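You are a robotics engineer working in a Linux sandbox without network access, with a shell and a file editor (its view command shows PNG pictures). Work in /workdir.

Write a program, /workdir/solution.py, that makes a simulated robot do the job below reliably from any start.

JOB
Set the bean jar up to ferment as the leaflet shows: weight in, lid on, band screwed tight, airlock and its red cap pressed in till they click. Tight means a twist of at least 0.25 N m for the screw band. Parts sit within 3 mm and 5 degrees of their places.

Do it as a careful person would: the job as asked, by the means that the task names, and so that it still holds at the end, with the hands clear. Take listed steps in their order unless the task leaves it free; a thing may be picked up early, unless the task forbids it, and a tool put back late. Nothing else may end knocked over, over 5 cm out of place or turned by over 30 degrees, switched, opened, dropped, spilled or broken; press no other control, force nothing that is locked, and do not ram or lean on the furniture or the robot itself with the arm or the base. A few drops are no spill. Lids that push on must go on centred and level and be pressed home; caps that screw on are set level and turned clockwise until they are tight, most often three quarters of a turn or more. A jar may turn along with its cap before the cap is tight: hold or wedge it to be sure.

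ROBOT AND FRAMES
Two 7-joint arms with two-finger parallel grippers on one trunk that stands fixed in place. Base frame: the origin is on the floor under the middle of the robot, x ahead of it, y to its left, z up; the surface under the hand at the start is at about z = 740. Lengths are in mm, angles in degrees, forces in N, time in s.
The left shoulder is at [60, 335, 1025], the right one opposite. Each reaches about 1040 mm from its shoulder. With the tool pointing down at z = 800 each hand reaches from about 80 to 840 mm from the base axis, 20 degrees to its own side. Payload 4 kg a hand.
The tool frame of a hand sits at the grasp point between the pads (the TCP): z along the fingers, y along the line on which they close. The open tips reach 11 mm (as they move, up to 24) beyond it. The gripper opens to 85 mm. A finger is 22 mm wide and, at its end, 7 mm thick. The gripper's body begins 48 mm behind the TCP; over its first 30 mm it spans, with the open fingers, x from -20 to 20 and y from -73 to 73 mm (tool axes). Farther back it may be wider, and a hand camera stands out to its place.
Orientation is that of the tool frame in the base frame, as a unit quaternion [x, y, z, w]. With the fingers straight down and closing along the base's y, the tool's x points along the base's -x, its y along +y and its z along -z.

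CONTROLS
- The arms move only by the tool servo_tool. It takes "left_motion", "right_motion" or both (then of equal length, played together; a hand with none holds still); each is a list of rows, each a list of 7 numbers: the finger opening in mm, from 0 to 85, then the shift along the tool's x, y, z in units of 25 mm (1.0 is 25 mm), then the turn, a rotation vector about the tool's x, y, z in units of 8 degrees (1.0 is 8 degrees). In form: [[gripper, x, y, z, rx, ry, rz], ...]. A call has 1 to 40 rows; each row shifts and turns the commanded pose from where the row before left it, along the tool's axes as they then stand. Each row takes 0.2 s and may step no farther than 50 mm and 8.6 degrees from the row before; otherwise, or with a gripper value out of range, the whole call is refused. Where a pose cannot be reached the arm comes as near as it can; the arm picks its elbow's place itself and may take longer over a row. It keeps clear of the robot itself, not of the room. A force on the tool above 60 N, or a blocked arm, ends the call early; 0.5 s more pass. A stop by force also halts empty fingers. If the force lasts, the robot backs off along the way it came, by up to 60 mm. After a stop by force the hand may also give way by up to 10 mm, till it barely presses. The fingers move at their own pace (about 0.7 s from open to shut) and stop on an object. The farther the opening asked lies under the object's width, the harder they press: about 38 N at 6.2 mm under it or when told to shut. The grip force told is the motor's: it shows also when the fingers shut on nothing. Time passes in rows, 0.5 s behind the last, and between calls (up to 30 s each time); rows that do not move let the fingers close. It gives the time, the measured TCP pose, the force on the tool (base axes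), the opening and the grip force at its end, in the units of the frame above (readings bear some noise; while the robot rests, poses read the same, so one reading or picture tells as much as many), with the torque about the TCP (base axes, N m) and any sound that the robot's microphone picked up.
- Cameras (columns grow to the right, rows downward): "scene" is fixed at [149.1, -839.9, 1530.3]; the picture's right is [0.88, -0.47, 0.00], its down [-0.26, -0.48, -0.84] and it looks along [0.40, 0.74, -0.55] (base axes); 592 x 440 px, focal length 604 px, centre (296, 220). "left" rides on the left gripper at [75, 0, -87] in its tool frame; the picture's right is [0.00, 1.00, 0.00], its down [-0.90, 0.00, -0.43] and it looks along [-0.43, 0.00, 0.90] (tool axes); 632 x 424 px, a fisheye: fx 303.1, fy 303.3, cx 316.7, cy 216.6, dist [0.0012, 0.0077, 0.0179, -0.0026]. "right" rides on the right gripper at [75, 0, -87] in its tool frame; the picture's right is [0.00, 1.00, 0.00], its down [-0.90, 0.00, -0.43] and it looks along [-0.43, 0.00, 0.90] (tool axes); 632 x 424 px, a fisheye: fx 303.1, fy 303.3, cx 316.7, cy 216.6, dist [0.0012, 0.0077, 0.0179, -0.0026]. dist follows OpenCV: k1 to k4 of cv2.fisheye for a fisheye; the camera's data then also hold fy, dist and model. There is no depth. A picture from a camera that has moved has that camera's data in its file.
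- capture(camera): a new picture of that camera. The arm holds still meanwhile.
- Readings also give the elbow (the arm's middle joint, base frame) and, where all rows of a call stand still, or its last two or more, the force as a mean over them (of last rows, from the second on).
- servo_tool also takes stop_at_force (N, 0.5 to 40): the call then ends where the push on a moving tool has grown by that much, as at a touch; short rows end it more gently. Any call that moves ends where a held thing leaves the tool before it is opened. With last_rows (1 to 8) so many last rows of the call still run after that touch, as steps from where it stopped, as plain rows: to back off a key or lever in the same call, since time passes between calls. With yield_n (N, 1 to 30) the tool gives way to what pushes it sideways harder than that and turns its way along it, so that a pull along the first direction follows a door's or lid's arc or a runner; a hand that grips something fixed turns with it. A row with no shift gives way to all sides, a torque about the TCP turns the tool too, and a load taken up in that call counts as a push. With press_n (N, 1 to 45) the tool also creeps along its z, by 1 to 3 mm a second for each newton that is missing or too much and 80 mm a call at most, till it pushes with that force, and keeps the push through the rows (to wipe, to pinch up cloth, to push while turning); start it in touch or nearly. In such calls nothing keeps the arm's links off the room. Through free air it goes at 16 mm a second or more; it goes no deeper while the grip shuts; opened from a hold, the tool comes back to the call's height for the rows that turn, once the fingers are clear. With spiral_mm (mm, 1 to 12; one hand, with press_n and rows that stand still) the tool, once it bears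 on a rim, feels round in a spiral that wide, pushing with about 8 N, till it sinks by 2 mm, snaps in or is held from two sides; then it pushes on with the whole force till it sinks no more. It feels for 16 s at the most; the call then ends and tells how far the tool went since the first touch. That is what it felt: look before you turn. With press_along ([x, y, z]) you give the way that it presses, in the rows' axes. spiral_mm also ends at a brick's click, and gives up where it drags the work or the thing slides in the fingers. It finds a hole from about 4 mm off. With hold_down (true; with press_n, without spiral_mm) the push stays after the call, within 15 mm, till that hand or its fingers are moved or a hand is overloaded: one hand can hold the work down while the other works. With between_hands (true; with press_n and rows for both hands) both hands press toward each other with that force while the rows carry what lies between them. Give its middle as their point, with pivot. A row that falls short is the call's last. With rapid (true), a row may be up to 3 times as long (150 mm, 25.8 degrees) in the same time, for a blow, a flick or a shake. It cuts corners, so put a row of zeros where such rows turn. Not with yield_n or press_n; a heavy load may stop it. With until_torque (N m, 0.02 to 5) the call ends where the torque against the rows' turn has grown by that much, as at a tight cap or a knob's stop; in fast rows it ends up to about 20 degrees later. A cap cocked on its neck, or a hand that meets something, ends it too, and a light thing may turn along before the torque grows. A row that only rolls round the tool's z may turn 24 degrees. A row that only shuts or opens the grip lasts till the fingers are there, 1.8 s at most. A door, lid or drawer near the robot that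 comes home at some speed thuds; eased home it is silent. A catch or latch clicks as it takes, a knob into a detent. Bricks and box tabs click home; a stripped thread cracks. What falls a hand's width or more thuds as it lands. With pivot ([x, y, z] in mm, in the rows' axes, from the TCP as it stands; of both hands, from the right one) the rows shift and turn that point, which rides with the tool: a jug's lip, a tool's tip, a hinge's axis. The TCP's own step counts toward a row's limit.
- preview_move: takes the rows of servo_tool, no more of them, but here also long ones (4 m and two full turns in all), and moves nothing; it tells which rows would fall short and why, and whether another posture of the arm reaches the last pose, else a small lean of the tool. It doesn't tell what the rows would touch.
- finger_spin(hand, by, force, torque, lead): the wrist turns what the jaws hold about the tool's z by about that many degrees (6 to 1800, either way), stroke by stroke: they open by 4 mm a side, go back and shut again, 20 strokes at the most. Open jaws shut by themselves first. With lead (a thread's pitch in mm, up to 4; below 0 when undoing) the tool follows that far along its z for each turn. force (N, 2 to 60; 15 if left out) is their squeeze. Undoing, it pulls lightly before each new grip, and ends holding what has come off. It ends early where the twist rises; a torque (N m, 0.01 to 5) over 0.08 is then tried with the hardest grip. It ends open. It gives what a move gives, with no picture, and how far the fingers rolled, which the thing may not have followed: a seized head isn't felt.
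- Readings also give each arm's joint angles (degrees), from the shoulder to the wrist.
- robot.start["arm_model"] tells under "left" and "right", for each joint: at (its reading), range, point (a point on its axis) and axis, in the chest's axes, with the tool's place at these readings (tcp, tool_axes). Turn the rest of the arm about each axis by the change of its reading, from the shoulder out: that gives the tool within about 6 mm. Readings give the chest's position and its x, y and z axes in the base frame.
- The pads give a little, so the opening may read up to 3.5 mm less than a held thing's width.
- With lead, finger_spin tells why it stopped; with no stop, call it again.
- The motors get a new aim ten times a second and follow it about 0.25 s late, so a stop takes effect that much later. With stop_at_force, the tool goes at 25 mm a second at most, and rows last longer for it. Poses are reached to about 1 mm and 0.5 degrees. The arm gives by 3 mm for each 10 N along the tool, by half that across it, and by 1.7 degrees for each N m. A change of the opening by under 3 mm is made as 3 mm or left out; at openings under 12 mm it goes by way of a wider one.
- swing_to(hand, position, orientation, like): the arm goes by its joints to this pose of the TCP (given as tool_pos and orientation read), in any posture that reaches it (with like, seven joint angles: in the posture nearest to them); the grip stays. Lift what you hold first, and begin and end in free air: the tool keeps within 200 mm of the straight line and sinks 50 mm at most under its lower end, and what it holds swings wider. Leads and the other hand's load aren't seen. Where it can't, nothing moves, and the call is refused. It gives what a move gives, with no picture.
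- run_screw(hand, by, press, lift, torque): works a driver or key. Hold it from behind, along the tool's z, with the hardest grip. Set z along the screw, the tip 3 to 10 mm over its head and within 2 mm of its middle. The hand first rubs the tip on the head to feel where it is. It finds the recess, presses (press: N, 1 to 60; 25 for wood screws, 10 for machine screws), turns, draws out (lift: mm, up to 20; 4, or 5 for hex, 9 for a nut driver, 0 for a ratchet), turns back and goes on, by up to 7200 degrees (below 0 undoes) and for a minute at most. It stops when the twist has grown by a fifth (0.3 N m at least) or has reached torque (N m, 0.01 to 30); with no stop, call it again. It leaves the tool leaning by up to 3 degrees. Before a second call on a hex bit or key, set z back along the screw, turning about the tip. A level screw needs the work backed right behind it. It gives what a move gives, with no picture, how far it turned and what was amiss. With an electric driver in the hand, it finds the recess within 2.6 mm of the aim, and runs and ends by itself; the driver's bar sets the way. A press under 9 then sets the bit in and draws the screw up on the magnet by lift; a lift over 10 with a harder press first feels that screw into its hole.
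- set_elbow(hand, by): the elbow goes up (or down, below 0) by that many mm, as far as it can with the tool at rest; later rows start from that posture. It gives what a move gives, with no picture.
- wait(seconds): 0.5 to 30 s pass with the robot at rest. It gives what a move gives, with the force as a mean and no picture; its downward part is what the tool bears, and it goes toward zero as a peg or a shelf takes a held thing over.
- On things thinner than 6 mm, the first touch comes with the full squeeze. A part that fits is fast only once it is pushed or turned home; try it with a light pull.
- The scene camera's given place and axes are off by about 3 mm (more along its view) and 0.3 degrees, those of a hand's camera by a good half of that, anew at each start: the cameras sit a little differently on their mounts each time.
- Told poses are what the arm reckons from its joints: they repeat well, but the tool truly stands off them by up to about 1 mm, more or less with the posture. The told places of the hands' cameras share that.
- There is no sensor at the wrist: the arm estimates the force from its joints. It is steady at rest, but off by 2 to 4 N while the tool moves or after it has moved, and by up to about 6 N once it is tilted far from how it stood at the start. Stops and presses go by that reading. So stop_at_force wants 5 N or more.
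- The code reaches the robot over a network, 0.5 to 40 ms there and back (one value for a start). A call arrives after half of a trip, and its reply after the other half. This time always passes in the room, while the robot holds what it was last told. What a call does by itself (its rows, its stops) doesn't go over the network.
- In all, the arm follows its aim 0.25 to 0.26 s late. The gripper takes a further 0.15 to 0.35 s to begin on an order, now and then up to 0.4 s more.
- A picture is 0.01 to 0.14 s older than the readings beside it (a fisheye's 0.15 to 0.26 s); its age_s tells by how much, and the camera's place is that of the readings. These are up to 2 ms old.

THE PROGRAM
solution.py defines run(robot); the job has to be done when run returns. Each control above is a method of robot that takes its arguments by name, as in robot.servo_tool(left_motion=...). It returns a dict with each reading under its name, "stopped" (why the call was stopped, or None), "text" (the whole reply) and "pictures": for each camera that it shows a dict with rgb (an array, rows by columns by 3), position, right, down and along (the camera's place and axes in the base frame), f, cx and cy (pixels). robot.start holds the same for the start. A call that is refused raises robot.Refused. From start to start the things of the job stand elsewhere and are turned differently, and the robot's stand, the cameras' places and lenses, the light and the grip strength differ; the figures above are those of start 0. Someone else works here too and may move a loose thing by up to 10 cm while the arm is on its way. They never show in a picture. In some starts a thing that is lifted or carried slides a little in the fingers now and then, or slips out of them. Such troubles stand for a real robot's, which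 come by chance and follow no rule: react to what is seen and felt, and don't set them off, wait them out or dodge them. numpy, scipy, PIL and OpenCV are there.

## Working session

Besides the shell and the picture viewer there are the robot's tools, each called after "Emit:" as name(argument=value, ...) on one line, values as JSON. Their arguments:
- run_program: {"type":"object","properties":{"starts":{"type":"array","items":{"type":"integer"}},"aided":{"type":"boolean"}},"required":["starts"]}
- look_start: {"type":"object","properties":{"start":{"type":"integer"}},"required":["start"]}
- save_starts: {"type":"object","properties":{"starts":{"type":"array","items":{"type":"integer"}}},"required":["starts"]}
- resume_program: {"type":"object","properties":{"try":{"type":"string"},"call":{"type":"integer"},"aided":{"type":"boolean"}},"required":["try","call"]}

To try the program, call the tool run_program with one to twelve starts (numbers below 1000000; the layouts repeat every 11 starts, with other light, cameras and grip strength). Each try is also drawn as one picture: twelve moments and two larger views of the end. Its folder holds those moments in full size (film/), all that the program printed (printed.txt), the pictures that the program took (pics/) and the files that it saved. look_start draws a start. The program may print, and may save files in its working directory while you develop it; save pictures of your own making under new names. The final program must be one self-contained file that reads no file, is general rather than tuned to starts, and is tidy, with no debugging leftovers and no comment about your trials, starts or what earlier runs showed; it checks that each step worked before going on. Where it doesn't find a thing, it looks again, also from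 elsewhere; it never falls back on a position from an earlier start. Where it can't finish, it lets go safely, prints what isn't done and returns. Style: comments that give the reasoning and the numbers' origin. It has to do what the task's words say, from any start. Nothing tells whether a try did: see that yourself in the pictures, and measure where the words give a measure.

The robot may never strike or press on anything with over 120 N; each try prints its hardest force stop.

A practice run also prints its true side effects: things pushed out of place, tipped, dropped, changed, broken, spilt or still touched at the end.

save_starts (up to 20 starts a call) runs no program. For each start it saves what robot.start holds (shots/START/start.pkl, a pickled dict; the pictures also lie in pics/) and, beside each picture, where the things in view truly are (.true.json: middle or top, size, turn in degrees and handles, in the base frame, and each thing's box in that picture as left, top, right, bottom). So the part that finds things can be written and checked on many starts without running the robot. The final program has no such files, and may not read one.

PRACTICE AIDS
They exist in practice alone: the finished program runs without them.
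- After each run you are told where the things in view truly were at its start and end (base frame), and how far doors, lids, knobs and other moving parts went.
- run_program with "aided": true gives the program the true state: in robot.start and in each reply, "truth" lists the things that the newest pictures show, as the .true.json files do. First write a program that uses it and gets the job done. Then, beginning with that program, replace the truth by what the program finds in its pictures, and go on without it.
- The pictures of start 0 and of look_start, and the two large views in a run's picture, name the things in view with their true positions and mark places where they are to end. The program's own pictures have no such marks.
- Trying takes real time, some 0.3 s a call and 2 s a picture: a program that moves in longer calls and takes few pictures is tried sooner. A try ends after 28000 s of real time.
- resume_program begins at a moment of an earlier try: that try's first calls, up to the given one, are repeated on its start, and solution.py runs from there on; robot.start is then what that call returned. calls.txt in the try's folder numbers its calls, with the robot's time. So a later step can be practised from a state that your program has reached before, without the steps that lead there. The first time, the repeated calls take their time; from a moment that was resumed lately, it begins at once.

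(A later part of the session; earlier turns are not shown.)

```bash
cd /workdir && wc -l src/*.py && cat src/d_job.py | sed -n 1,420p
```

```text
  223 src/a_base.py
  393 src/b_see.py
  280 src/c_arm.py
  745 src/d_job.py
 1641 total


# ---------------------------------------------------------------- the job

# How a part is held: its width between the pads, the height on it that the finger
# tips come down to, where its axis should point in the tool frame, and by how many
# degrees it may miss that. The weight allows least: the fingers follow it into the jar.
Grip = namedtuple("Grip", "width tips axis leeway")
GRIPS = {WEIGHT: Grip(14.5, 13, -UP, 4), LID: Grip(20, 11, -UP, 13), BAND: Grip(62, 4.5, -UP, 13),
         AIRLOCK: Grip(32, 42, vec(1, 0, 0), 13), CAP: Grip(38, 3.5, -UP, 13)}

# The height of a part's foot: on what it would land if it missed, once it has entered,
# and when it is home. The jar's rim is at 875 and its beans reach to 842.
Seat = namedtuple("Seat", "missed entered home")
SEATS = {WEIGHT: Seat(875, 842, 842), LID: Seat(875, 869, 869), BAND: Seat(875, 869, 862.5),
         AIRLOCK: Seat(892, 883, 874), CAP: Seat(967, 958, 956)}

# The right hand takes the jar from this azimuth, which lies mid-range for its wrist;
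# the left hand comes from above with its camera turned away from the right one's.
SIDE = 70
LEVEL = tool_frame(SIDE, 90, SIDE)
OVER_JAR = tool_frame(SIDE - 90)
WORK_SPOT = vec(480, -40, TABLE)        # both hands reach over it with their fingers down
# The right hand's way from fingers down to fingers level, by the joints: it leads through
# a straight wrist, which by the arm's model keeps the tool within 40 mm of these poses.
WRIST_FLIP = [(vec(520, -350, 950), tool_frame(0, 20, 0)), (vec(600, -350, 980), tool_frame(15, 50, 15)),
              (vec(470, -300, 950), LEVEL)]
FOUND = 0.75             # a match in a plan above this is the thing itself
MATCH = 0.45             # so is a fit with this share of its outline
LEAN = 48                # the most that a hand can lean at the table, with its camera underneath
TOUCH = 7                # N; the force reading wanders by 4 N in a move
ATTEMPTS = 8             # for each step


def foot_of(shape, pose):
    return pose.centre - pose.axis * shape.height / 2


class Job:
    def __init__(self, robot):
        readings = dict(robot.start)
        self.left, self.right = self.arms = [Arm(robot, readings, side) for side in ("left", "right")]
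        self.left.other, self.right.other = self.right, self.left
        self.first_views = {arm: arm.view(robot.start) for arm in self.arms}
        self.places = {}                    # where each loose thing was last seen
        self.disturbed = set()              # the parts that may no longer lie the usual way up
        self.mounted = []                   # the parts that are on the jar, or are taken to be
        self.boards = self.leaflet = np.zeros((0, 3))
        self.jar = self.jar_home = None     # the middle of the jar, now and where it was picked up
        self.jar_in_doubt = False

    # ------------------------------------------------------------ getting about

    def obstacles(self, arm, but=None):
        things = [(shape, pose) for shape, pose in self.places.items() if shape is not but]
        if self.jar is not None and not arm.holds(JAR):
            things += [(JAR, Pose(self.jar, UP))]
            things += [(shape, shape.resting(self.jar, SEATS[shape].entered)) for shape in self.mounted]
        return np.vstack([self.leaflet, arm.other.cloud(), *(shape.cloud(pose) for shape, pose in things)])

    def travel(self, arm, position, rotation):
        """Takes the hand to a pose, and the arm into the posture that suits it."""
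        if abs(arm.reading("joint angles")[0]) > 100 and not arm.level:
            # A shoulder that is turned half round and bent backward soon meets its stop. At rest the
            # upper arm is nearly upright, so that swinging it round moves the tool by only 100 mm.
            self.steer(arm, *arm.rest)
            arm.swing(*arm.rest)
        if arm.level != is_level(rotation):
            first, *others = WRIST_FLIP[::-1 if arm.level else 1]
            self.travel(arm, *first)
            try:
                for pose in others:
                    arm.swing(*pose)
            except Trouble:
                # Rows cannot go on from a straight wrist, so it swings back to fingers down.
                for pose in WRIST_FLIP[1::-1]:
                    arm.swing(*pose)
                raise
        elif (not arm.level and min(lean_of(arm.rotation), lean_of(rotation)) > 20
              and angle(arm.rotation[:, 2], rotation[:, 2]) > 40):
            # The short way from one lean to another may lead through a straight wrist too.
            down = turn_onto(arm.rotation[:, 2], -UP) @ arm.rotation
            self.steer(arm, arm.within_reach(arm.position + 20 * UP, down), down)
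        self.steer(arm, position, rotation)

    def steer(self, arm, position, rotation):
        """Moves the hand by the lowest way that keeps 20 mm from everything."""
        boxes, points = arm.boxes(), self.obstacles(arm)

        def room(poses):
            return min(min(clearance(boxes, *pose, points), lowest(boxes, *pose) - BOARD) for pose in poses)

        if room([(position, rotation)]) < 3:
            raise Unreachable(f"there is no room for the {arm.side} hand where it is needed")
        wanted = min(20, room([(arm.position, arm.rotation), (position, rotation)]) - 2)
        routes = []
        for height in (0, 860, 920, 980, 1040, 1100):
            corners = [vec(*end[:2], height) for end in (arm.position, position) if end[2] < height - 5]
            poses = [(arm.within_reach(*pose), pose[1]) for pose in arm.course(corners + [position], rotation)]
            routes.append((min(room(poses), wanted), poses))
            if routes[-1][0] == wanted:
                break
        gap, poses = max(routes, key=lambda route: route[0])
        if gap < min(wanted, 5):
            raise Unreachable(f"the {arm.side} hand finds no free way")
        arm.follow(poses)
        arm.mind_elbow()

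    def park(self, arm):
        self.travel(arm, *arm.rest)

    def free_spot(self, near, others):
        """A place on the bare table, near the given one, with room for a hand around it."""
        spots = near + np.mgrid[-60:41:10, -70:71:10, 0:1].reshape(3, -1).T
        room = np.zeros(len(spots))
        for points, wanted in (([pose.centre for pose in self.places.values()] + others, 170), (self.boards, 60)):
            if len(points):
                room = np.minimum(room, np.linalg.norm((spots[:, None] - points)[..., :2], axis=2).min(1) - wanted)
        return spots[np.argmax(room - 0.3 * np.linalg.norm(spots - near, axis=1))]

    # ------------------------------------------------------------ finding things

    def overlook(self, arm, x, y):
        """A view straight down from over (x, y); the camera looks 25 degrees off the fingers."""
        position = vec(x, y, 1020)
        bearing = arm.bearing(position)
        rotation = tool_frame(bearing, 25, bearing)
        self.travel(arm, arm.within_reach(position, rotation), rotation)
        return arm.look()

    def survey(self):
        """Calibrates the hand cameras and notes where everything lies."""
        views = []
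        for arm, first in self.first_views.items():
            arm.cast = first.cast
            second = self.overlook(arm, 640, 170 * arm.outward)
            mounts = [mount for mount in map(measure_mount, (first, second)) if mount is not None]
            arm.mount = np.mean(mounts, 0) if mounts else None
            views.append(View(second.picture, second.hands, arm.mount, arm.cast))
        plan = Plan(views)
        self.boards, self.leaflet = plan.boards(), plan.leaflet()
        for shape in GRIPS:
            found = plan.find(shape)
            if found.support > FOUND:
                self.places[shape] = found
        jar = self.match(plan, JAR)
        self.jar = jar.centre if jar.support > 0.3 else None

    def match(self, plan, shape):
        """The thing's rough place in a plan. What shows of the jar from above is the widest part on it."""
        for part in (BAND, LID, WEIGHT):
            if shape is JAR and part in self.mounted:
                found = plan.find(part, SEATS[part].home - BOARD)
                return Fit(*JAR.resting(found.centre, TABLE), found.support)
        return plan.find(shape, any_way=shape in self.disturbed)

    def search(self, arm, shape):
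        """Looks for a thing from one place after another and yields where it may be: a clear
        match at once, and in the end the doubtful ones, likeliest first."""
        stations = [(600, 170), (460, 170), (460, 400), (660, 400), (720, 150), (600, 0), (460, 0)]
        leads, tried = [], []
        while stations or leads:
            if stations:
                x, y = stations.pop(0)
                with suppress(Unreachable):
                    view = self.overlook(arm, x, y * arm.outward)
                    leads.append(self.match(Plan([view], jar=None if shape is JAR else self.jar), shape))
            leads = [lead for lead in leads if lead.support > 0.5 and all(norm(lead.centre - at) > 40 for at in tried)]
            best = max(leads, key=support_of, default=None)
            if best and (best.support > 0.9 or not stations):
                tried.append(best.centre)
                yield best

    def close_views(self, arm, place, variant):
        """Two views of a place from 190 mm off and 110 mm apart, which gives its depth
        to about 1 mm. Each variant looks from another side."""
        boxes, points, bearing = arm.boxes(), self.obstacles(arm), arm.bearing(place)
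        for distance in (80, 130, 190):
            for roll in np.roll([0, 40, -40, 80, -80], -variant):
                for lean in (0, 12, 24, 36):
                    rotation = tool_frame(bearing + roll, lean, bearing)
                    ends = [place + rotation @ [0, aside, -distance] for aside in (-55, 55)]
                    if all(arm.chain.at_ease(end, rotation) and lowest(boxes, end, rotation) > BOARD + 30
                           and clearance(boxes, end, rotation, points) > 20 for end in ends):
                        views = []
                        for end in sorted(ends, key=lambda end: norm(end - arm.position)):
                            self.travel(arm, end, rotation)
                            views.append(arm.look())
                        return views
        raise Unreachable(f"the {arm.side} hand cannot get a close look")

    def locate(self, arm, shape):
        """The exact pose of a loose part."""
        known = [self.places[shape]] if shape in self.places else []
        for lead in itertools.chain(known, self.search(arm, shape)):
            self.places[shape] = lead
            with suppress(Unreachable):
                for variant in range(3):
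                    found = self.look_closely(arm, shape, variant) if shape in self.places else None
                    if found and found.support > MATCH:
                        self.places[shape] = self.settled(shape, found)
                        return self.places[shape]
            self.places.pop(shape, None)
        raise Unreachable(f"the {shape.name} is not made out anywhere")

    def look_closely(self, arm, shape, variant):
        """Fits the part in two close views of where it was last seen. If it is not there,
        this only notes its new place, or forgets the old one, and gives None."""
        guesses = [self.places[shape]]
        expected = guesses[0].centre
        views = self.close_views(arm, expected, variant)
        if expected[2] < BOARD + 60:
            # Anything may have been moved by 100 mm since it was last seen.
            plan = Plan(views, around(expected, 130), self.jar)
            peg = plan.find(PEG)
            if peg.support > 0.6 and arm is self.right:
                self.places[PEG] = peg
            for other, last in list(self.places.items()):
                found = self.match(plan, other)
                if found.support > FOUND and norm((found.centre - last.centre) * FLAT) < 130:
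                    self.places[other] = found
            matches = plan.matches(shape, any_way=shape in self.disturbed)
            self.places[shape] = best = matches[0]
            if best.support < 0.55:
                del self.places[shape]
            if best.support < 0.55 or norm((best.centre - expected) * FLAT) > 35:
                return None
            guesses = [guess for guess in matches[:1 if shape is AIRLOCK else None]
                       if norm((guess.centre - best.centre) * FLAT) < 25]
        return max((fit(shape, guess, views, shift=(5, 5, 4), tilt=(10, 10, 10)) for guess in guesses), key=merit_of)

    @staticmethod
    def settled(shape, pose):
        """A part that is nearly at rest on the table or a board is exactly so."""
        for tilt in shape.rests:
            for ground in (TABLE, BOARD):
                rest = shape.resting(pose.centre, ground, tilt, azimuth_of(pose.axis))
                if angle(pose.axis, rest.axis) < 4 and norm(pose.centre - rest.centre) < 3:
                    return rest
        return Pose(pose.centre, pose.axis)

    # ------------------------------------------------------------ picking up

    def plan_grasp(self, arm, shape, pose):
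        """The best way to take the part: position and rotation of the hand, the width between
        its pads and the room to leave it. A part that has tumbled is taken by its widest
        section, with the hand as far round toward its top as it gets."""
        grip, points = GRIPS[shape], self.obstacles(arm, but=shape)
        bearing, frame = arm.bearing(pose.centre), frame_of(pose.axis)
        tumbled = shape is not AIRLOCK and angle(pose.axis, UP) > 60
        width = 2 * shape.radius if tumbled else grip.width
        wanted = 90 if shape is AIRLOCK else 0
        options = []
        # The pads close across the axis; roll turns them round it, pitch tips the hand over it.
        for roll in range(0, 360, 10):
            y = frame @ heading(roll)
            for pitch in range(-180, 180, 6):
                z = turn(y, pitch) @ -pose.axis
                rotation = np.column_stack([np.cross(y, z), y, z])
                lean, askew = lean_of(rotation), angle(pose.axis @ rotation, grip.axis)
                if lean < LEAN + 1 and (tumbled or abs(abs(pitch) - wanted) < 61):
                    # A part that is held askew has to be set down and taken again.
                    cost = (askew + 40 * (askew > grip.leeway) + 0.3 * lean + 20 * abs(y[2])
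                            + 0.04 * angle(rotation[:, 0] * FLAT, heading(bearing)))
                    options.append((cost, pitch, rotation))
        best = (np.inf,)
        shut, ground = hand_boxes(width), shape.cloud(pose)[:, 2].min()
        waist = shape.corners[shape.corners[:, 0] > shape.radius - 1, 1].mean()
        for cost, pitch, rotation in sorted(options, key=lambda option: option[0]):
            if cost >= best[0]:
                break
            # The point on the axis that the pads' last 12 mm (airlock: 20 mm) are centred on.
            # It lies high enough for their lowest corner to pass over the ground or the lid's disc.
            depth = 10 if shape is AIRLOCK else 6
            if tumbled:
                anchor = pose.centre + waist * pose.axis
                anchor[2] = max(anchor[2], ground + 3 + np.abs(rotation[2]) @ [11, 0, depth])
            else:
                anchor = foot_of(shape, pose) + pose.axis * (grip.tips + np.abs(heading(pitch)) @ [depth, 11, 0])
            # Beside a board, the tips may have to stay up to 5 mm higher to clear it.
            for higher in (0, 2, 5):
                position = anchor - rotation[:, 2] * (tip_reach(width) - depth + higher)
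                if not arm.chain.at_ease(position, rotation):
                    break
                if min(lowest(shut, position, rotation) - TABLE, clearance(shut, position, rotation, self.boards)) < 2:
                    continue
                for play in (18, 9):
                    boxes = hand_boxes(width + play)
                    gap = min(clearance(boxes, position - back * rotation[:, 2], rotation, points)
                              for back in (0, 25, 55))
                    total = cost + 5 * higher + (18 - play) + 3 * max(12 - gap, 0)
                    if gap > 1 and total < best[0]:
                        best = total, position, rotation, width, play
                break
        if len(best) == 1:
            raise Unreachable(f"the {arm.side} hand cannot get at the {shape.name}")
        return best[1:]

    def grasp(self, arm, shape):
        pose = self.locate(arm, shape)
        position, rotation, width, play = self.plan_grasp(arm, shape, pose)
        arm.fingers(width + play)
        self.travel(arm, position - 55 * rotation[:, 2], rotation)
        # Two last looks, since the part may be moved while the hand is on its way. Stray edges
        # make up a tenth of an outline at most; neighbours and shadows may hide two thirds of one.
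        for goal in (arm.position, position):
            if arm.move(goal, step=5, touch=TOUCH + 3):
                raise Trouble(f"the fingers met something on their way to the {shape.name}")
            seen = fit(shape, pose, [arm.look()], shift=(1, 1, 0.7), tilt=(1, 1, 1))
            if seen.support < 0.2 or norm(seen.centre - pose.centre) > 4:
                raise Trouble(f"the {shape.name} is no longer where it was")
        arm.fingers(0)
        if not arm.spans(width):
            raise Trouble(f"the fingers have no hold on the {shape.name}")
        arm.hold(shape, seen)
        del self.places[shape]
        arm.move(arm.within_reach(arm.position + 55 * UP, rotation), step=15)

    def lies_straight(self, arm, view):
        """Measures how the part sits in the fingers, where it can slide and swivel only
        along the pads, and tells whether it can be put on the jar like that."""
        shape = arm.load[0]
        grip = GRIPS[shape]
        fits = {slack: fit(shape, arm.holding(), [view], shift=(slack, 0.3, slack), tilt=(2 * slack, 0.5, 2 * slack),
                           axes=arm.rotation) for slack in (0.5, 2, 6)}
        # Mostly it has not moved, so a looser fit has to earn its slack with that many more edge points.
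        found = fits[max(fits, key=lambda slack: fits[slack].merit - slack)]
        if found.support < MATCH:
            return False
        arm.hold(shape, found)
        return arm.spans(grip.width) and angle(arm.load[1].axis, grip.axis) < grip.leeway + 3

    def pick_up(self, arm, shape):
        """Ends with the part held the way that it is put on the jar. One that lies upside
        down takes two or three turns by way of the table."""
        for _ in range(5):
            try:
                if arm.load is None:
                    self.grasp(arm, shape)
            finally:
                self.disturbed.add(shape)
            if arm.holds(shape) and self.lies_straight(arm, arm.look()):
                return
            self.put_down(arm)
        raise Trouble(f"the {shape.name} does not come to lie straight in the fingers")

    def make_room(self, arm, shape):
        """Takes away what may keep the hand from a part: the other hand, and any part
        that lies so near it that a finger, 22 mm wide, may not fit between them."""
        self.leave_jar()
        if shape in self.places and not arm.load:
            points = shape.cloud(self.places[shape])
            for other in GRIPS:
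                near = other in self.places and cdist(points, other.cloud(self.places[other])).min() < 25
                if near and other is not shape:
                    self.disturbed.add(other)
                    self.grasp(arm, other)
                    self.put_down(arm)

    def put_down(self, arm):
        """Lays the held part on the bare table, as nearly the usual way up as the hand can lean.
        It leans sideways, so that it can come back from the other side and turn the part on."""
        shape, held = arm.load
        width, boxes, points = arm.measured()[2], arm.boxes(), self.obstacles(arm)
        spots = [self.free_spot(vec(500, y * arm.outward, TABLE), [self.jar]) for y in (260, 400, 130)]
        options = []
        for (rank, spot), roll in itertools.product(enumerate(spots), range(-180, 180, 20)):
            rotation = tool_frame(arm.bearing(spot) + roll)
            axis = rotation @ held.axis
            usual = axis * FLAT if shape is AIRLOCK else UP
            # Tilted by under 55 degrees, any part falls onto its foot. If that is out of reach,
            # it is laid at the next tilt at which it rests, so that it does not topple and roll.
            tilt = max(angle(axis, usual) - LEAN, 0)
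            if tilt > 55:
                tilt = max(tilt, min(rest for rest in shape.rests if rest > tilt - 20))
            rotation = turn(np.cross(axis, usual), angle(axis, usual) - tilt) @ rotation
            # The move ends at a touch, 4 mm too low for the part or with the hand still 2 mm clear.
            part = shape.cloud(Pose(rotation @ held.centre, rotation @ held.axis))[:, 2].min()
            hand = lowest(hand_boxes(width), np.zeros(3), rotation)
            position = spot - rotation @ held.centre * FLAT - min(part + 4, hand - 2) * UP
            if all(arm.chain.at_ease(at, rotation) and clearance(boxes, at, rotation, points) > 20
                   for at in (position, position + 55 * UP)):
                cost = 200 * rank + abs(roll) + 400 * abs((axis - usual) @ heading(arm.bearing(spot)))
                options.append((cost, position, rotation))
        if not options:
            raise Trouble(f"there is no room to lay the {shape.name} down")
        _, position, rotation = min(options, key=lambda option: option[0])
        self.travel(arm, position + 55 * UP, rotation)
        arm.move(position, step=3, touch=TOUCH)
        self.places[shape] = arm.holding()
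        arm.fingers(width + 18)
        arm.shift(-50 * rotation[:, 2])

    # ------------------------------------------------------------ the jar

    def jar_marks(self):
        """What tells the jar's place, best first, as (shape, its middle's height over the jar's).
        The glass is faint, so what is already on the jar serves as its mark."""
        marks = [(JAR, TABLE)] if LID not in self.mounted else []
        if LID in self.mounted and AIRLOCK not in self.mounted:
            marks += [(GROMMET, SEATS[AIRLOCK].missed - GROMMET.height)]
        if BAND in self.mounted:
            marks += [(BAND, SEATS[BAND].home)]
        return [(shape, foot - TABLE + (shape.height - JAR.height) / 2) for shape, foot in marks]

    def sight_jar(self, views, place):
        """Measures where the jar stands, near that place, and tells whether it is there."""
        for shape, rise in self.jar_marks():
            guess = Pose(JAR.resting(place, TABLE).centre + rise * UP, UP)
            found = fit(shape, guess, views, shift=(2.5, 2.5, 0.5), tilt=(0.2, 0.2, 0.2))
            if found.support > 0.35:
                self.jar, self.jar_in_doubt = JAR.resting(found.centre, TABLE).centre, False
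                return True
        # A jar that is held cannot have gone anywhere.
        self.jar_in_doubt = not self.right.holds(JAR)
        return not self.jar_in_doubt

    def top_views(self, arm, variant):
        top = SEATS[CAP if AIRLOCK in self.mounted else LID].missed
        return self.close_views(arm, vec(*self.jar[:2], top), variant)
```

```bash
cd /workdir && cat src/d_job.py | sed -n 420,900p
```

```text
        return self.close_views(arm, vec(*self.jar[:2], top), variant)

    def find_jar(self, arm, variant=0):
        """Finds the jar from above and gives two close views of its top."""
        lost, leads = self.jar is None, self.search(arm, JAR)
        for variant in range(variant, variant + 4):
            if lost:
                lead = next(leads, None)
                if lead is None:
                    break
                self.jar = lead.centre
            before, views = self.jar, self.top_views(arm, variant)
            rough = self.match(Plan(views, around(before, 130)), JAR).centre
            lost = not (self.sight_jar(views, rough) or self.sight_jar(views, before))
            if not lost and norm(self.jar - before) < 30:
                return views
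        raise Trouble("the jar is not made out")

    def take_jar(self, pitch):
        """The right hand takes the jar by its side. At a pitch of 72 degrees it passes over
        the parts on the boards; at 90 it leaves the most room over the jar's mouth."""
        arm, rotation = self.right, tool_frame(SIDE, pitch, SIDE)

        def grip(back):
            return vec(*self.jar[:2], 832) - (back + (5 if pitch < 90 else 9)) * heading(SIDE)

        arm.fingers(85)
        self.travel(arm, grip(90), rotation)
        # A finger tips the jar with less force than the arm can feel, so between two looks
        # it goes 20 mm at most once it is near; the jar rocks back from that.
        for back in (55, 37, 18, 0):
            if not self.sight_jar([arm.look()], self.jar):
                raise Trouble("the jar is no longer where it was")
            if arm.move(grip(back), step=5, touch=TOUCH + 3):
                raise Trouble("the fingers met something on their way to the jar")
        arm.fingers(0)
        if not arm.spans(2 * JAR.radius):
            raise Trouble("the fingers have no hold on the jar")
        arm.hold(JAR, Pose(self.jar, UP))
        self.jar = arm.holding().centre

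    def set_jar_down(self):
        """Lowers the jar onto the table, first righting it if it has swivelled in the fingers."""
        arm = self.right
        (shape, rise), held = self.jar_marks()[0], arm.holding()
        found = fit(shape, Pose(held.centre + rise * held.axis, held.axis), [arm.look()],
                    shift=(8, 0.3, 4), tilt=(6, 0.5, 6), axes=arm.rotation)
        if found.support > MATCH and angle(found.axis, UP) > 3:
            arm.hold(JAR, Pose(found.centre - rise * found.axis, found.axis))
            arm.move(arm.position, turn_onto(found.axis, UP) @ arm.rotation)
        arm.shift((TABLE - 3 - foot_of(JAR, arm.holding())[2]) * UP, step=2, touch=TOUCH)
        self.jar = JAR.resting(arm.holding().centre, TABLE).centre

    def release_jar(self):
        arm = self.right
        if foot_of(JAR, arm.holding())[2] > TABLE + 3:
            self.set_jar_down()
        arm.fingers(85)
        arm.shift(-75 * heading(SIDE))

    def move_jar(self, place):
        """Carries the jar to the place, 14 mm over whatever lies on its way."""
        arm = self.right
        self.take_jar(72)
        if self.jar_home is None:
            self.jar_home = self.jar
        points = np.vstack([self.boards, *(shape.cloud(pose) for shape, pose in self.places.items())])
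        way = np.linspace(self.jar, place, 30)[:, None, :2]
        passed = np.linalg.norm(way - points[:, :2], axis=2).min(0) < JAR.radius + 8
        arm.shift((points[passed, 2].max(initial=TABLE) + 14 - TABLE) * UP, step=5)
        arm.shift((place - self.jar) * FLAT, step=15)
        self.release_jar()

    def hold_jar(self):
        """Ends with the right hand round the jar, at a spot where the left hand works over it."""
        self.park(self.left)
        self.find_jar(self.right)
        spot = self.free_spot(WORK_SPOT, [])
        if norm((spot - self.jar) * FLAT) > 25:
            self.move_jar(spot)
        self.take_jar(90)

    def leave_jar(self):
        self.park(self.left)
        if self.right.holds(JAR):
            self.release_jar()
        self.park(self.right)

    def return_jar(self):
        if self.jar_home is not None:
            self.find_jar(self.right)
            if norm(self.jar - self.jar_home) > 25:
                self.move_jar(self.jar_home)
                self.find_jar(self.right)

    # ------------------------------------------------------------ putting on

    def aim(self, shape, view):
        """Where the part has to come down. The airlock may lean by a degree, which moves its
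        rim by more than the 0.6 mm that the cap allows, so the cap is aimed at the rim itself."""
        if not self.sight_jar([view], self.jar):
            raise Trouble("the jar is no longer where it was")
        if shape is CAP:
            guess = AIRLOCK.resting(self.jar, SEATS[AIRLOCK].home)
            found = fit(AIRLOCK, guess, [view], shift=(1, 1, 0.5), tilt=(1, 1, 1))
            if found.support > 0.8:
                return found.centre + found.axis * AIRLOCK.height / 2
        return self.jar

    def hover(self, arm, height, rotation):
        """Brings the held part's foot to that height near the jar, and gives a view of both."""
        shape = arm.load[0]
        # Drawn back by about its offset, the camera is over the jar and the part is out of its
        # way. Right on the axis, the airlock's rim hides the lid, which is as white as the rim.
        # A level hand needs only 5 mm to see the grommet past its own palm.
        back = 5 * rotation[:, 2] if shape is AIRLOCK else (75 if shape is CAP else 60) * rotation[:, 0]
        # The airlock can slide down by 45 mm and still hang in the fingers. Its stem would then
        # sweep the jar over, so it comes and goes that much higher.
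        for spare in (45, 0) if shape is AIRLOCK else (0,):
            position = shape.resting(self.jar - back, height + spare).centre - rotation @ arm.load[1].centre
            self.travel(arm, position, rotation)
            view = arm.look()
            if not self.lies_straight(arm, view):
                arm.shift((45 - spare) * UP)
                self.put_down(arm)
                raise Trouble(f"the {shape.name} has shifted in the fingers")
        return view

    def put_on(self, arm):
        """Lowers the held part into its place. The height at which it stops tells whether
        it went in; if not, all is measured again and it is tried a little aside."""
        shape = arm.load[0]
        seat = SEATS[shape]
        nominal = {AIRLOCK: LEVEL, CAP: tool_frame(0)}.get(shape, OVER_JAR)
        over = SEATS[AIRLOCK if shape is BAND else shape].missed + 8
        # Steps of the golden angle fill a disc of 2 mm evenly, about 1.2 mm apart: the cap's play.
        for miss in (0, *range(9)):
            nudge = 0.7 * np.sqrt(miss) * heading(137.5 * miss)
            view = self.hover(arm, over + 15, nominal)
            aim, held = self.aim(shape, view) + nudge, arm.load[1]
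            rotation = turn_onto(nominal @ held.axis, UP) @ nominal
            start = shape.resting(aim, over).centre - rotation @ held.centre
            arm.follow(arm.course([start + 6 * UP, start], rotation, step=12))
            # The arm stops up to 1 mm from where it is told; that much is made up.
            arm.shift((aim - foot_of(shape, arm.holding())) * FLAT)
            arm.shift((seat.entered - 4 - foot_of(shape, arm.holding())[2]) * UP, step=2, touch=TOUCH)
            if foot_of(shape, arm.holding())[2] < seat.entered + min(0.45 * (seat.missed - seat.entered), 5):
                return
            arm.move(start + 10 * UP, step=5)
        raise Trouble(f"the {shape.name} does not go into its place")

    def press(self, arm, force, depth):
        """Pushes down until it clicks, the force is reached or the tool has sunk by depth.
        The arm is a spring of 2 to 3 N a mm, so 2 mm steps raise the push gently."""
        start, height = arm.position, arm.measured()[0][2]
        rest = arm.reading("contact_force")[2]
        while (not arm.clicked and arm.reading("contact_force")[2] - rest < force
               and height - arm.measured()[0][2] < depth and start[2] - arm.position[2] < depth + 35):
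            try:
                arm.shift(-2 * UP, pressing=True)
            except Trouble:
                # The jolt of the click itself may stop the arm.
                if not arm.clicked:
                    raise
        sunk = height - arm.measured()[0][2]
        arm.move(start - (sunk - 1.5) * UP, step=4, pressing=True)

    def let_go(self, arm):
        """Leaves the part on the jar. A push fit is first pressed as hard as the grip bears."""
        shape = arm.load[0]
        if shape in (AIRLOCK, CAP):
            self.press(arm, *((22, 12) if shape is AIRLOCK else (15, 4)))
        self.mounted.append(shape)
        # Inside the jar's mouth the fingers have only 5 mm to open by.
        arm.fingers(GRIPS[shape].width + (5 if shape is WEIGHT else 16))
        self.back_off(arm)

    def check_seat(self, arm, shape, fastened):
        """Checks by sight that the part stands on the jar's axis, home if it is fastened. One
        that is neither seated nor fastened counts as loose again, where it was seen, if it was."""
        seat = SEATS[shape]
        play = 0 if fastened else (seat.entered - seat.home) / 2
        # The limits are 3 mm and 5 degrees, plus what a fit errs by. A push fit may lean until it is pressed.
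        lean = 12 if arm is self.right and not fastened else 7
        for variant in range(2):
            views = self.top_views(arm, variant) if arm is self.left else self.find_jar(arm, variant)
            wanted = shape.resting(self.jar, seat.home + play)
            found = fit(shape, wanted, views, shift=(2, 2, 2 + play), tilt=(3, 3, 3))
            off = foot_of(shape, found) - foot_of(shape, wanted)
            in_place = norm(off * FLAT) < 4 and abs(off[2]) < 3.5 + play and angle(found.axis, UP) < lean
            if found.support > 0.3 and in_place:
                return
        if not fastened:
            self.mounted.remove(shape)
            if shape is not AIRLOCK:
                guess = Plan(views, around(self.jar, 40)).find(shape, seat.missed - BOARD)
                found = max(found, fit(shape, guess, views, shift=(5, 5, 8), tilt=(15, 15, 15)), key=support_of)
            if found.support > MATCH:
                self.places[shape] = found
        raise Trouble(f"the {shape.name} does not sit on the jar as it should")

    def stack(self, shape):
        """Puts the part on the jar, from wherever it is by now."""
        arm = self.right if shape in (AIRLOCK, CAP) else self.left
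        if shape not in self.mounted:
            try:
                self.pick_up(arm, shape)
            except Unreachable:
                self.make_room(arm, shape)
                raise
            arm.clicked = False
            self.put_on(arm)
            self.let_go(arm)
        self.check_seat(arm, shape, fastened=arm.clicked)

    def tighten(self):
        """Screws the band down. 0.45 N m at the wrist leaves a margin over the 0.25 asked for."""
        arm = self.left
        if not self.right.holds(JAR):
            self.hold_jar()
        position = vec(*self.jar[:2], SEATS[BAND].entered + 5 + tip_reach(GRIPS[BAND].width))
        self.travel(arm, position + 40 * UP, OVER_JAR)
        arm.fingers(76)
        if arm.move(position, step=5, touch=TOUCH + 3):
            raise Trouble("the fingers met something on their way to the band")
        reply = arm.call("finger_spin", hand=arm.side, by=900, force=30, torque=0.45, lead=4)
        arm.take_over()
        arm.fingers(85)
        self.back_off(arm)
        if "torque asked" not in str(reply["stopped"]):
            raise Trouble("the band has not come tight")
        self.check_seat(arm, BAND, fastened=True)

    def click_in(self, shape):
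        """Puts a push fit on the jar. If it has not clicked by then, the finger tips press
        on its top, with up to 50 N, which is more than any such fit needs."""
        arm = self.right
        self.stack(shape)
        if not arm.clicked:
            # The tips stand on the airlock's rim, or near the middle of the cap.
            opening = 22 if shape is AIRLOCK else 14
            position = vec(*self.jar[:2], SEATS[shape].entered + shape.height + tip_reach(opening))
            self.travel(arm, position + 25 * UP, tool_frame(0))
            arm.fingers(opening)
            if not arm.move(position - 14 * UP, step=2, touch=TOUCH) and not arm.clicked:
                raise Trouble(f"the finger tips missed the {shape.name}")
            self.press(arm, 42, 14)
            self.back_off(arm)
            self.check_seat(arm, shape, fastened=True)

    # ------------------------------------------------------------ when something goes wrong

    def back_off(self, arm):
        """Draws the hand out of wherever it is, and opens it fully if it is empty."""
        if not arm.load and arm.opening == 0:
            arm.fingers(arm.measured()[2] + 16)
        if arm.level:
            arm.shift(45 * UP if arm.load else -70 * arm.rotation[:, 2] * FLAT)
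        else:
            arm.move(arm.within_reach(arm.position + 60 * UP, arm.rotation), step=10)
        if not arm.load:
            arm.fingers(85)

    def recover(self):
        """After a step has failed: gets the hands clear and takes stock."""
        for arm in self.arms:
            arm.take_over()
            if arm.lost:
                (shape, place), arm.lost = arm.lost, None
                if shape is JAR:
                    self.jar, self.jar_in_doubt = JAR.resting(place, TABLE).centre, True
                elif norm((place - self.jar) * FLAT) < 40:
                    self.mounted.append(shape)
                else:
                    self.places[shape] = shape.resting(place, BOARD)
            if arm.holds(JAR):
                if foot_of(JAR, arm.holding())[2] > TABLE + 3 or angle(arm.rotation[:, 2], LEVEL[:, 2]) > 3:
                    self.release_jar()
            elif clearance(arm.boxes(), arm.position, arm.rotation, self.obstacles(arm)) < 20 or arm.position[2] < 800:
                self.back_off(arm)
            elif not arm.load:
                arm.fingers(85)
        if self.jar_in_doubt:
            self.free_hands()
            self.park(self.left)
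            self.find_jar(self.right)

    def free_hands(self):
        for arm in self.arms:
            if arm.load and not arm.holds(JAR):
                self.put_down(arm)

    def manage(self, step, attempts=ATTEMPTS):
        """Tries a step until it works, and tells whether it did."""
        for attempt in range(attempts):
            try:
                if attempt:
                    self.recover()
                step()
                return True
            except Trouble as trouble:
                print(f"Trouble: {trouble}.")
        return False


def run(robot):
    job = Job(robot)
    steps = [("look over the table", job.survey),
             ("take hold of the jar", job.hold_jar),
             ("put the weight in", lambda: job.stack(WEIGHT)),
             ("put the lid on", lambda: job.stack(LID)),
             ("set the band on", lambda: job.stack(BAND)),
             ("screw the band tight", job.tighten),
             ("let go of the jar", job.leave_jar),
             ("press the airlock in", lambda: job.click_in(AIRLOCK)),
             ("press the red cap on", lambda: job.click_in(CAP))]
    undone = []
    for name, step in steps:
        if undone or not job.manage(step):
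            undone.append(name)
    # Done or not, nothing stays in the hands and the jar goes back to where it stood.
    ending = [("get the hands clear", job.recover), ("lay the held part down", job.free_hands),
              ("let go of the jar", job.leave_jar)] if undone else []
    ending += [("put the jar back", job.return_jar), ("draw the hands back", job.leave_jar)]
    undone += [name for name, step in ending if not job.manage(step, 4)]
    print("Not done: " + ", ".join(undone) + "." if undone else "Done: the jar is set up to ferment.")
```

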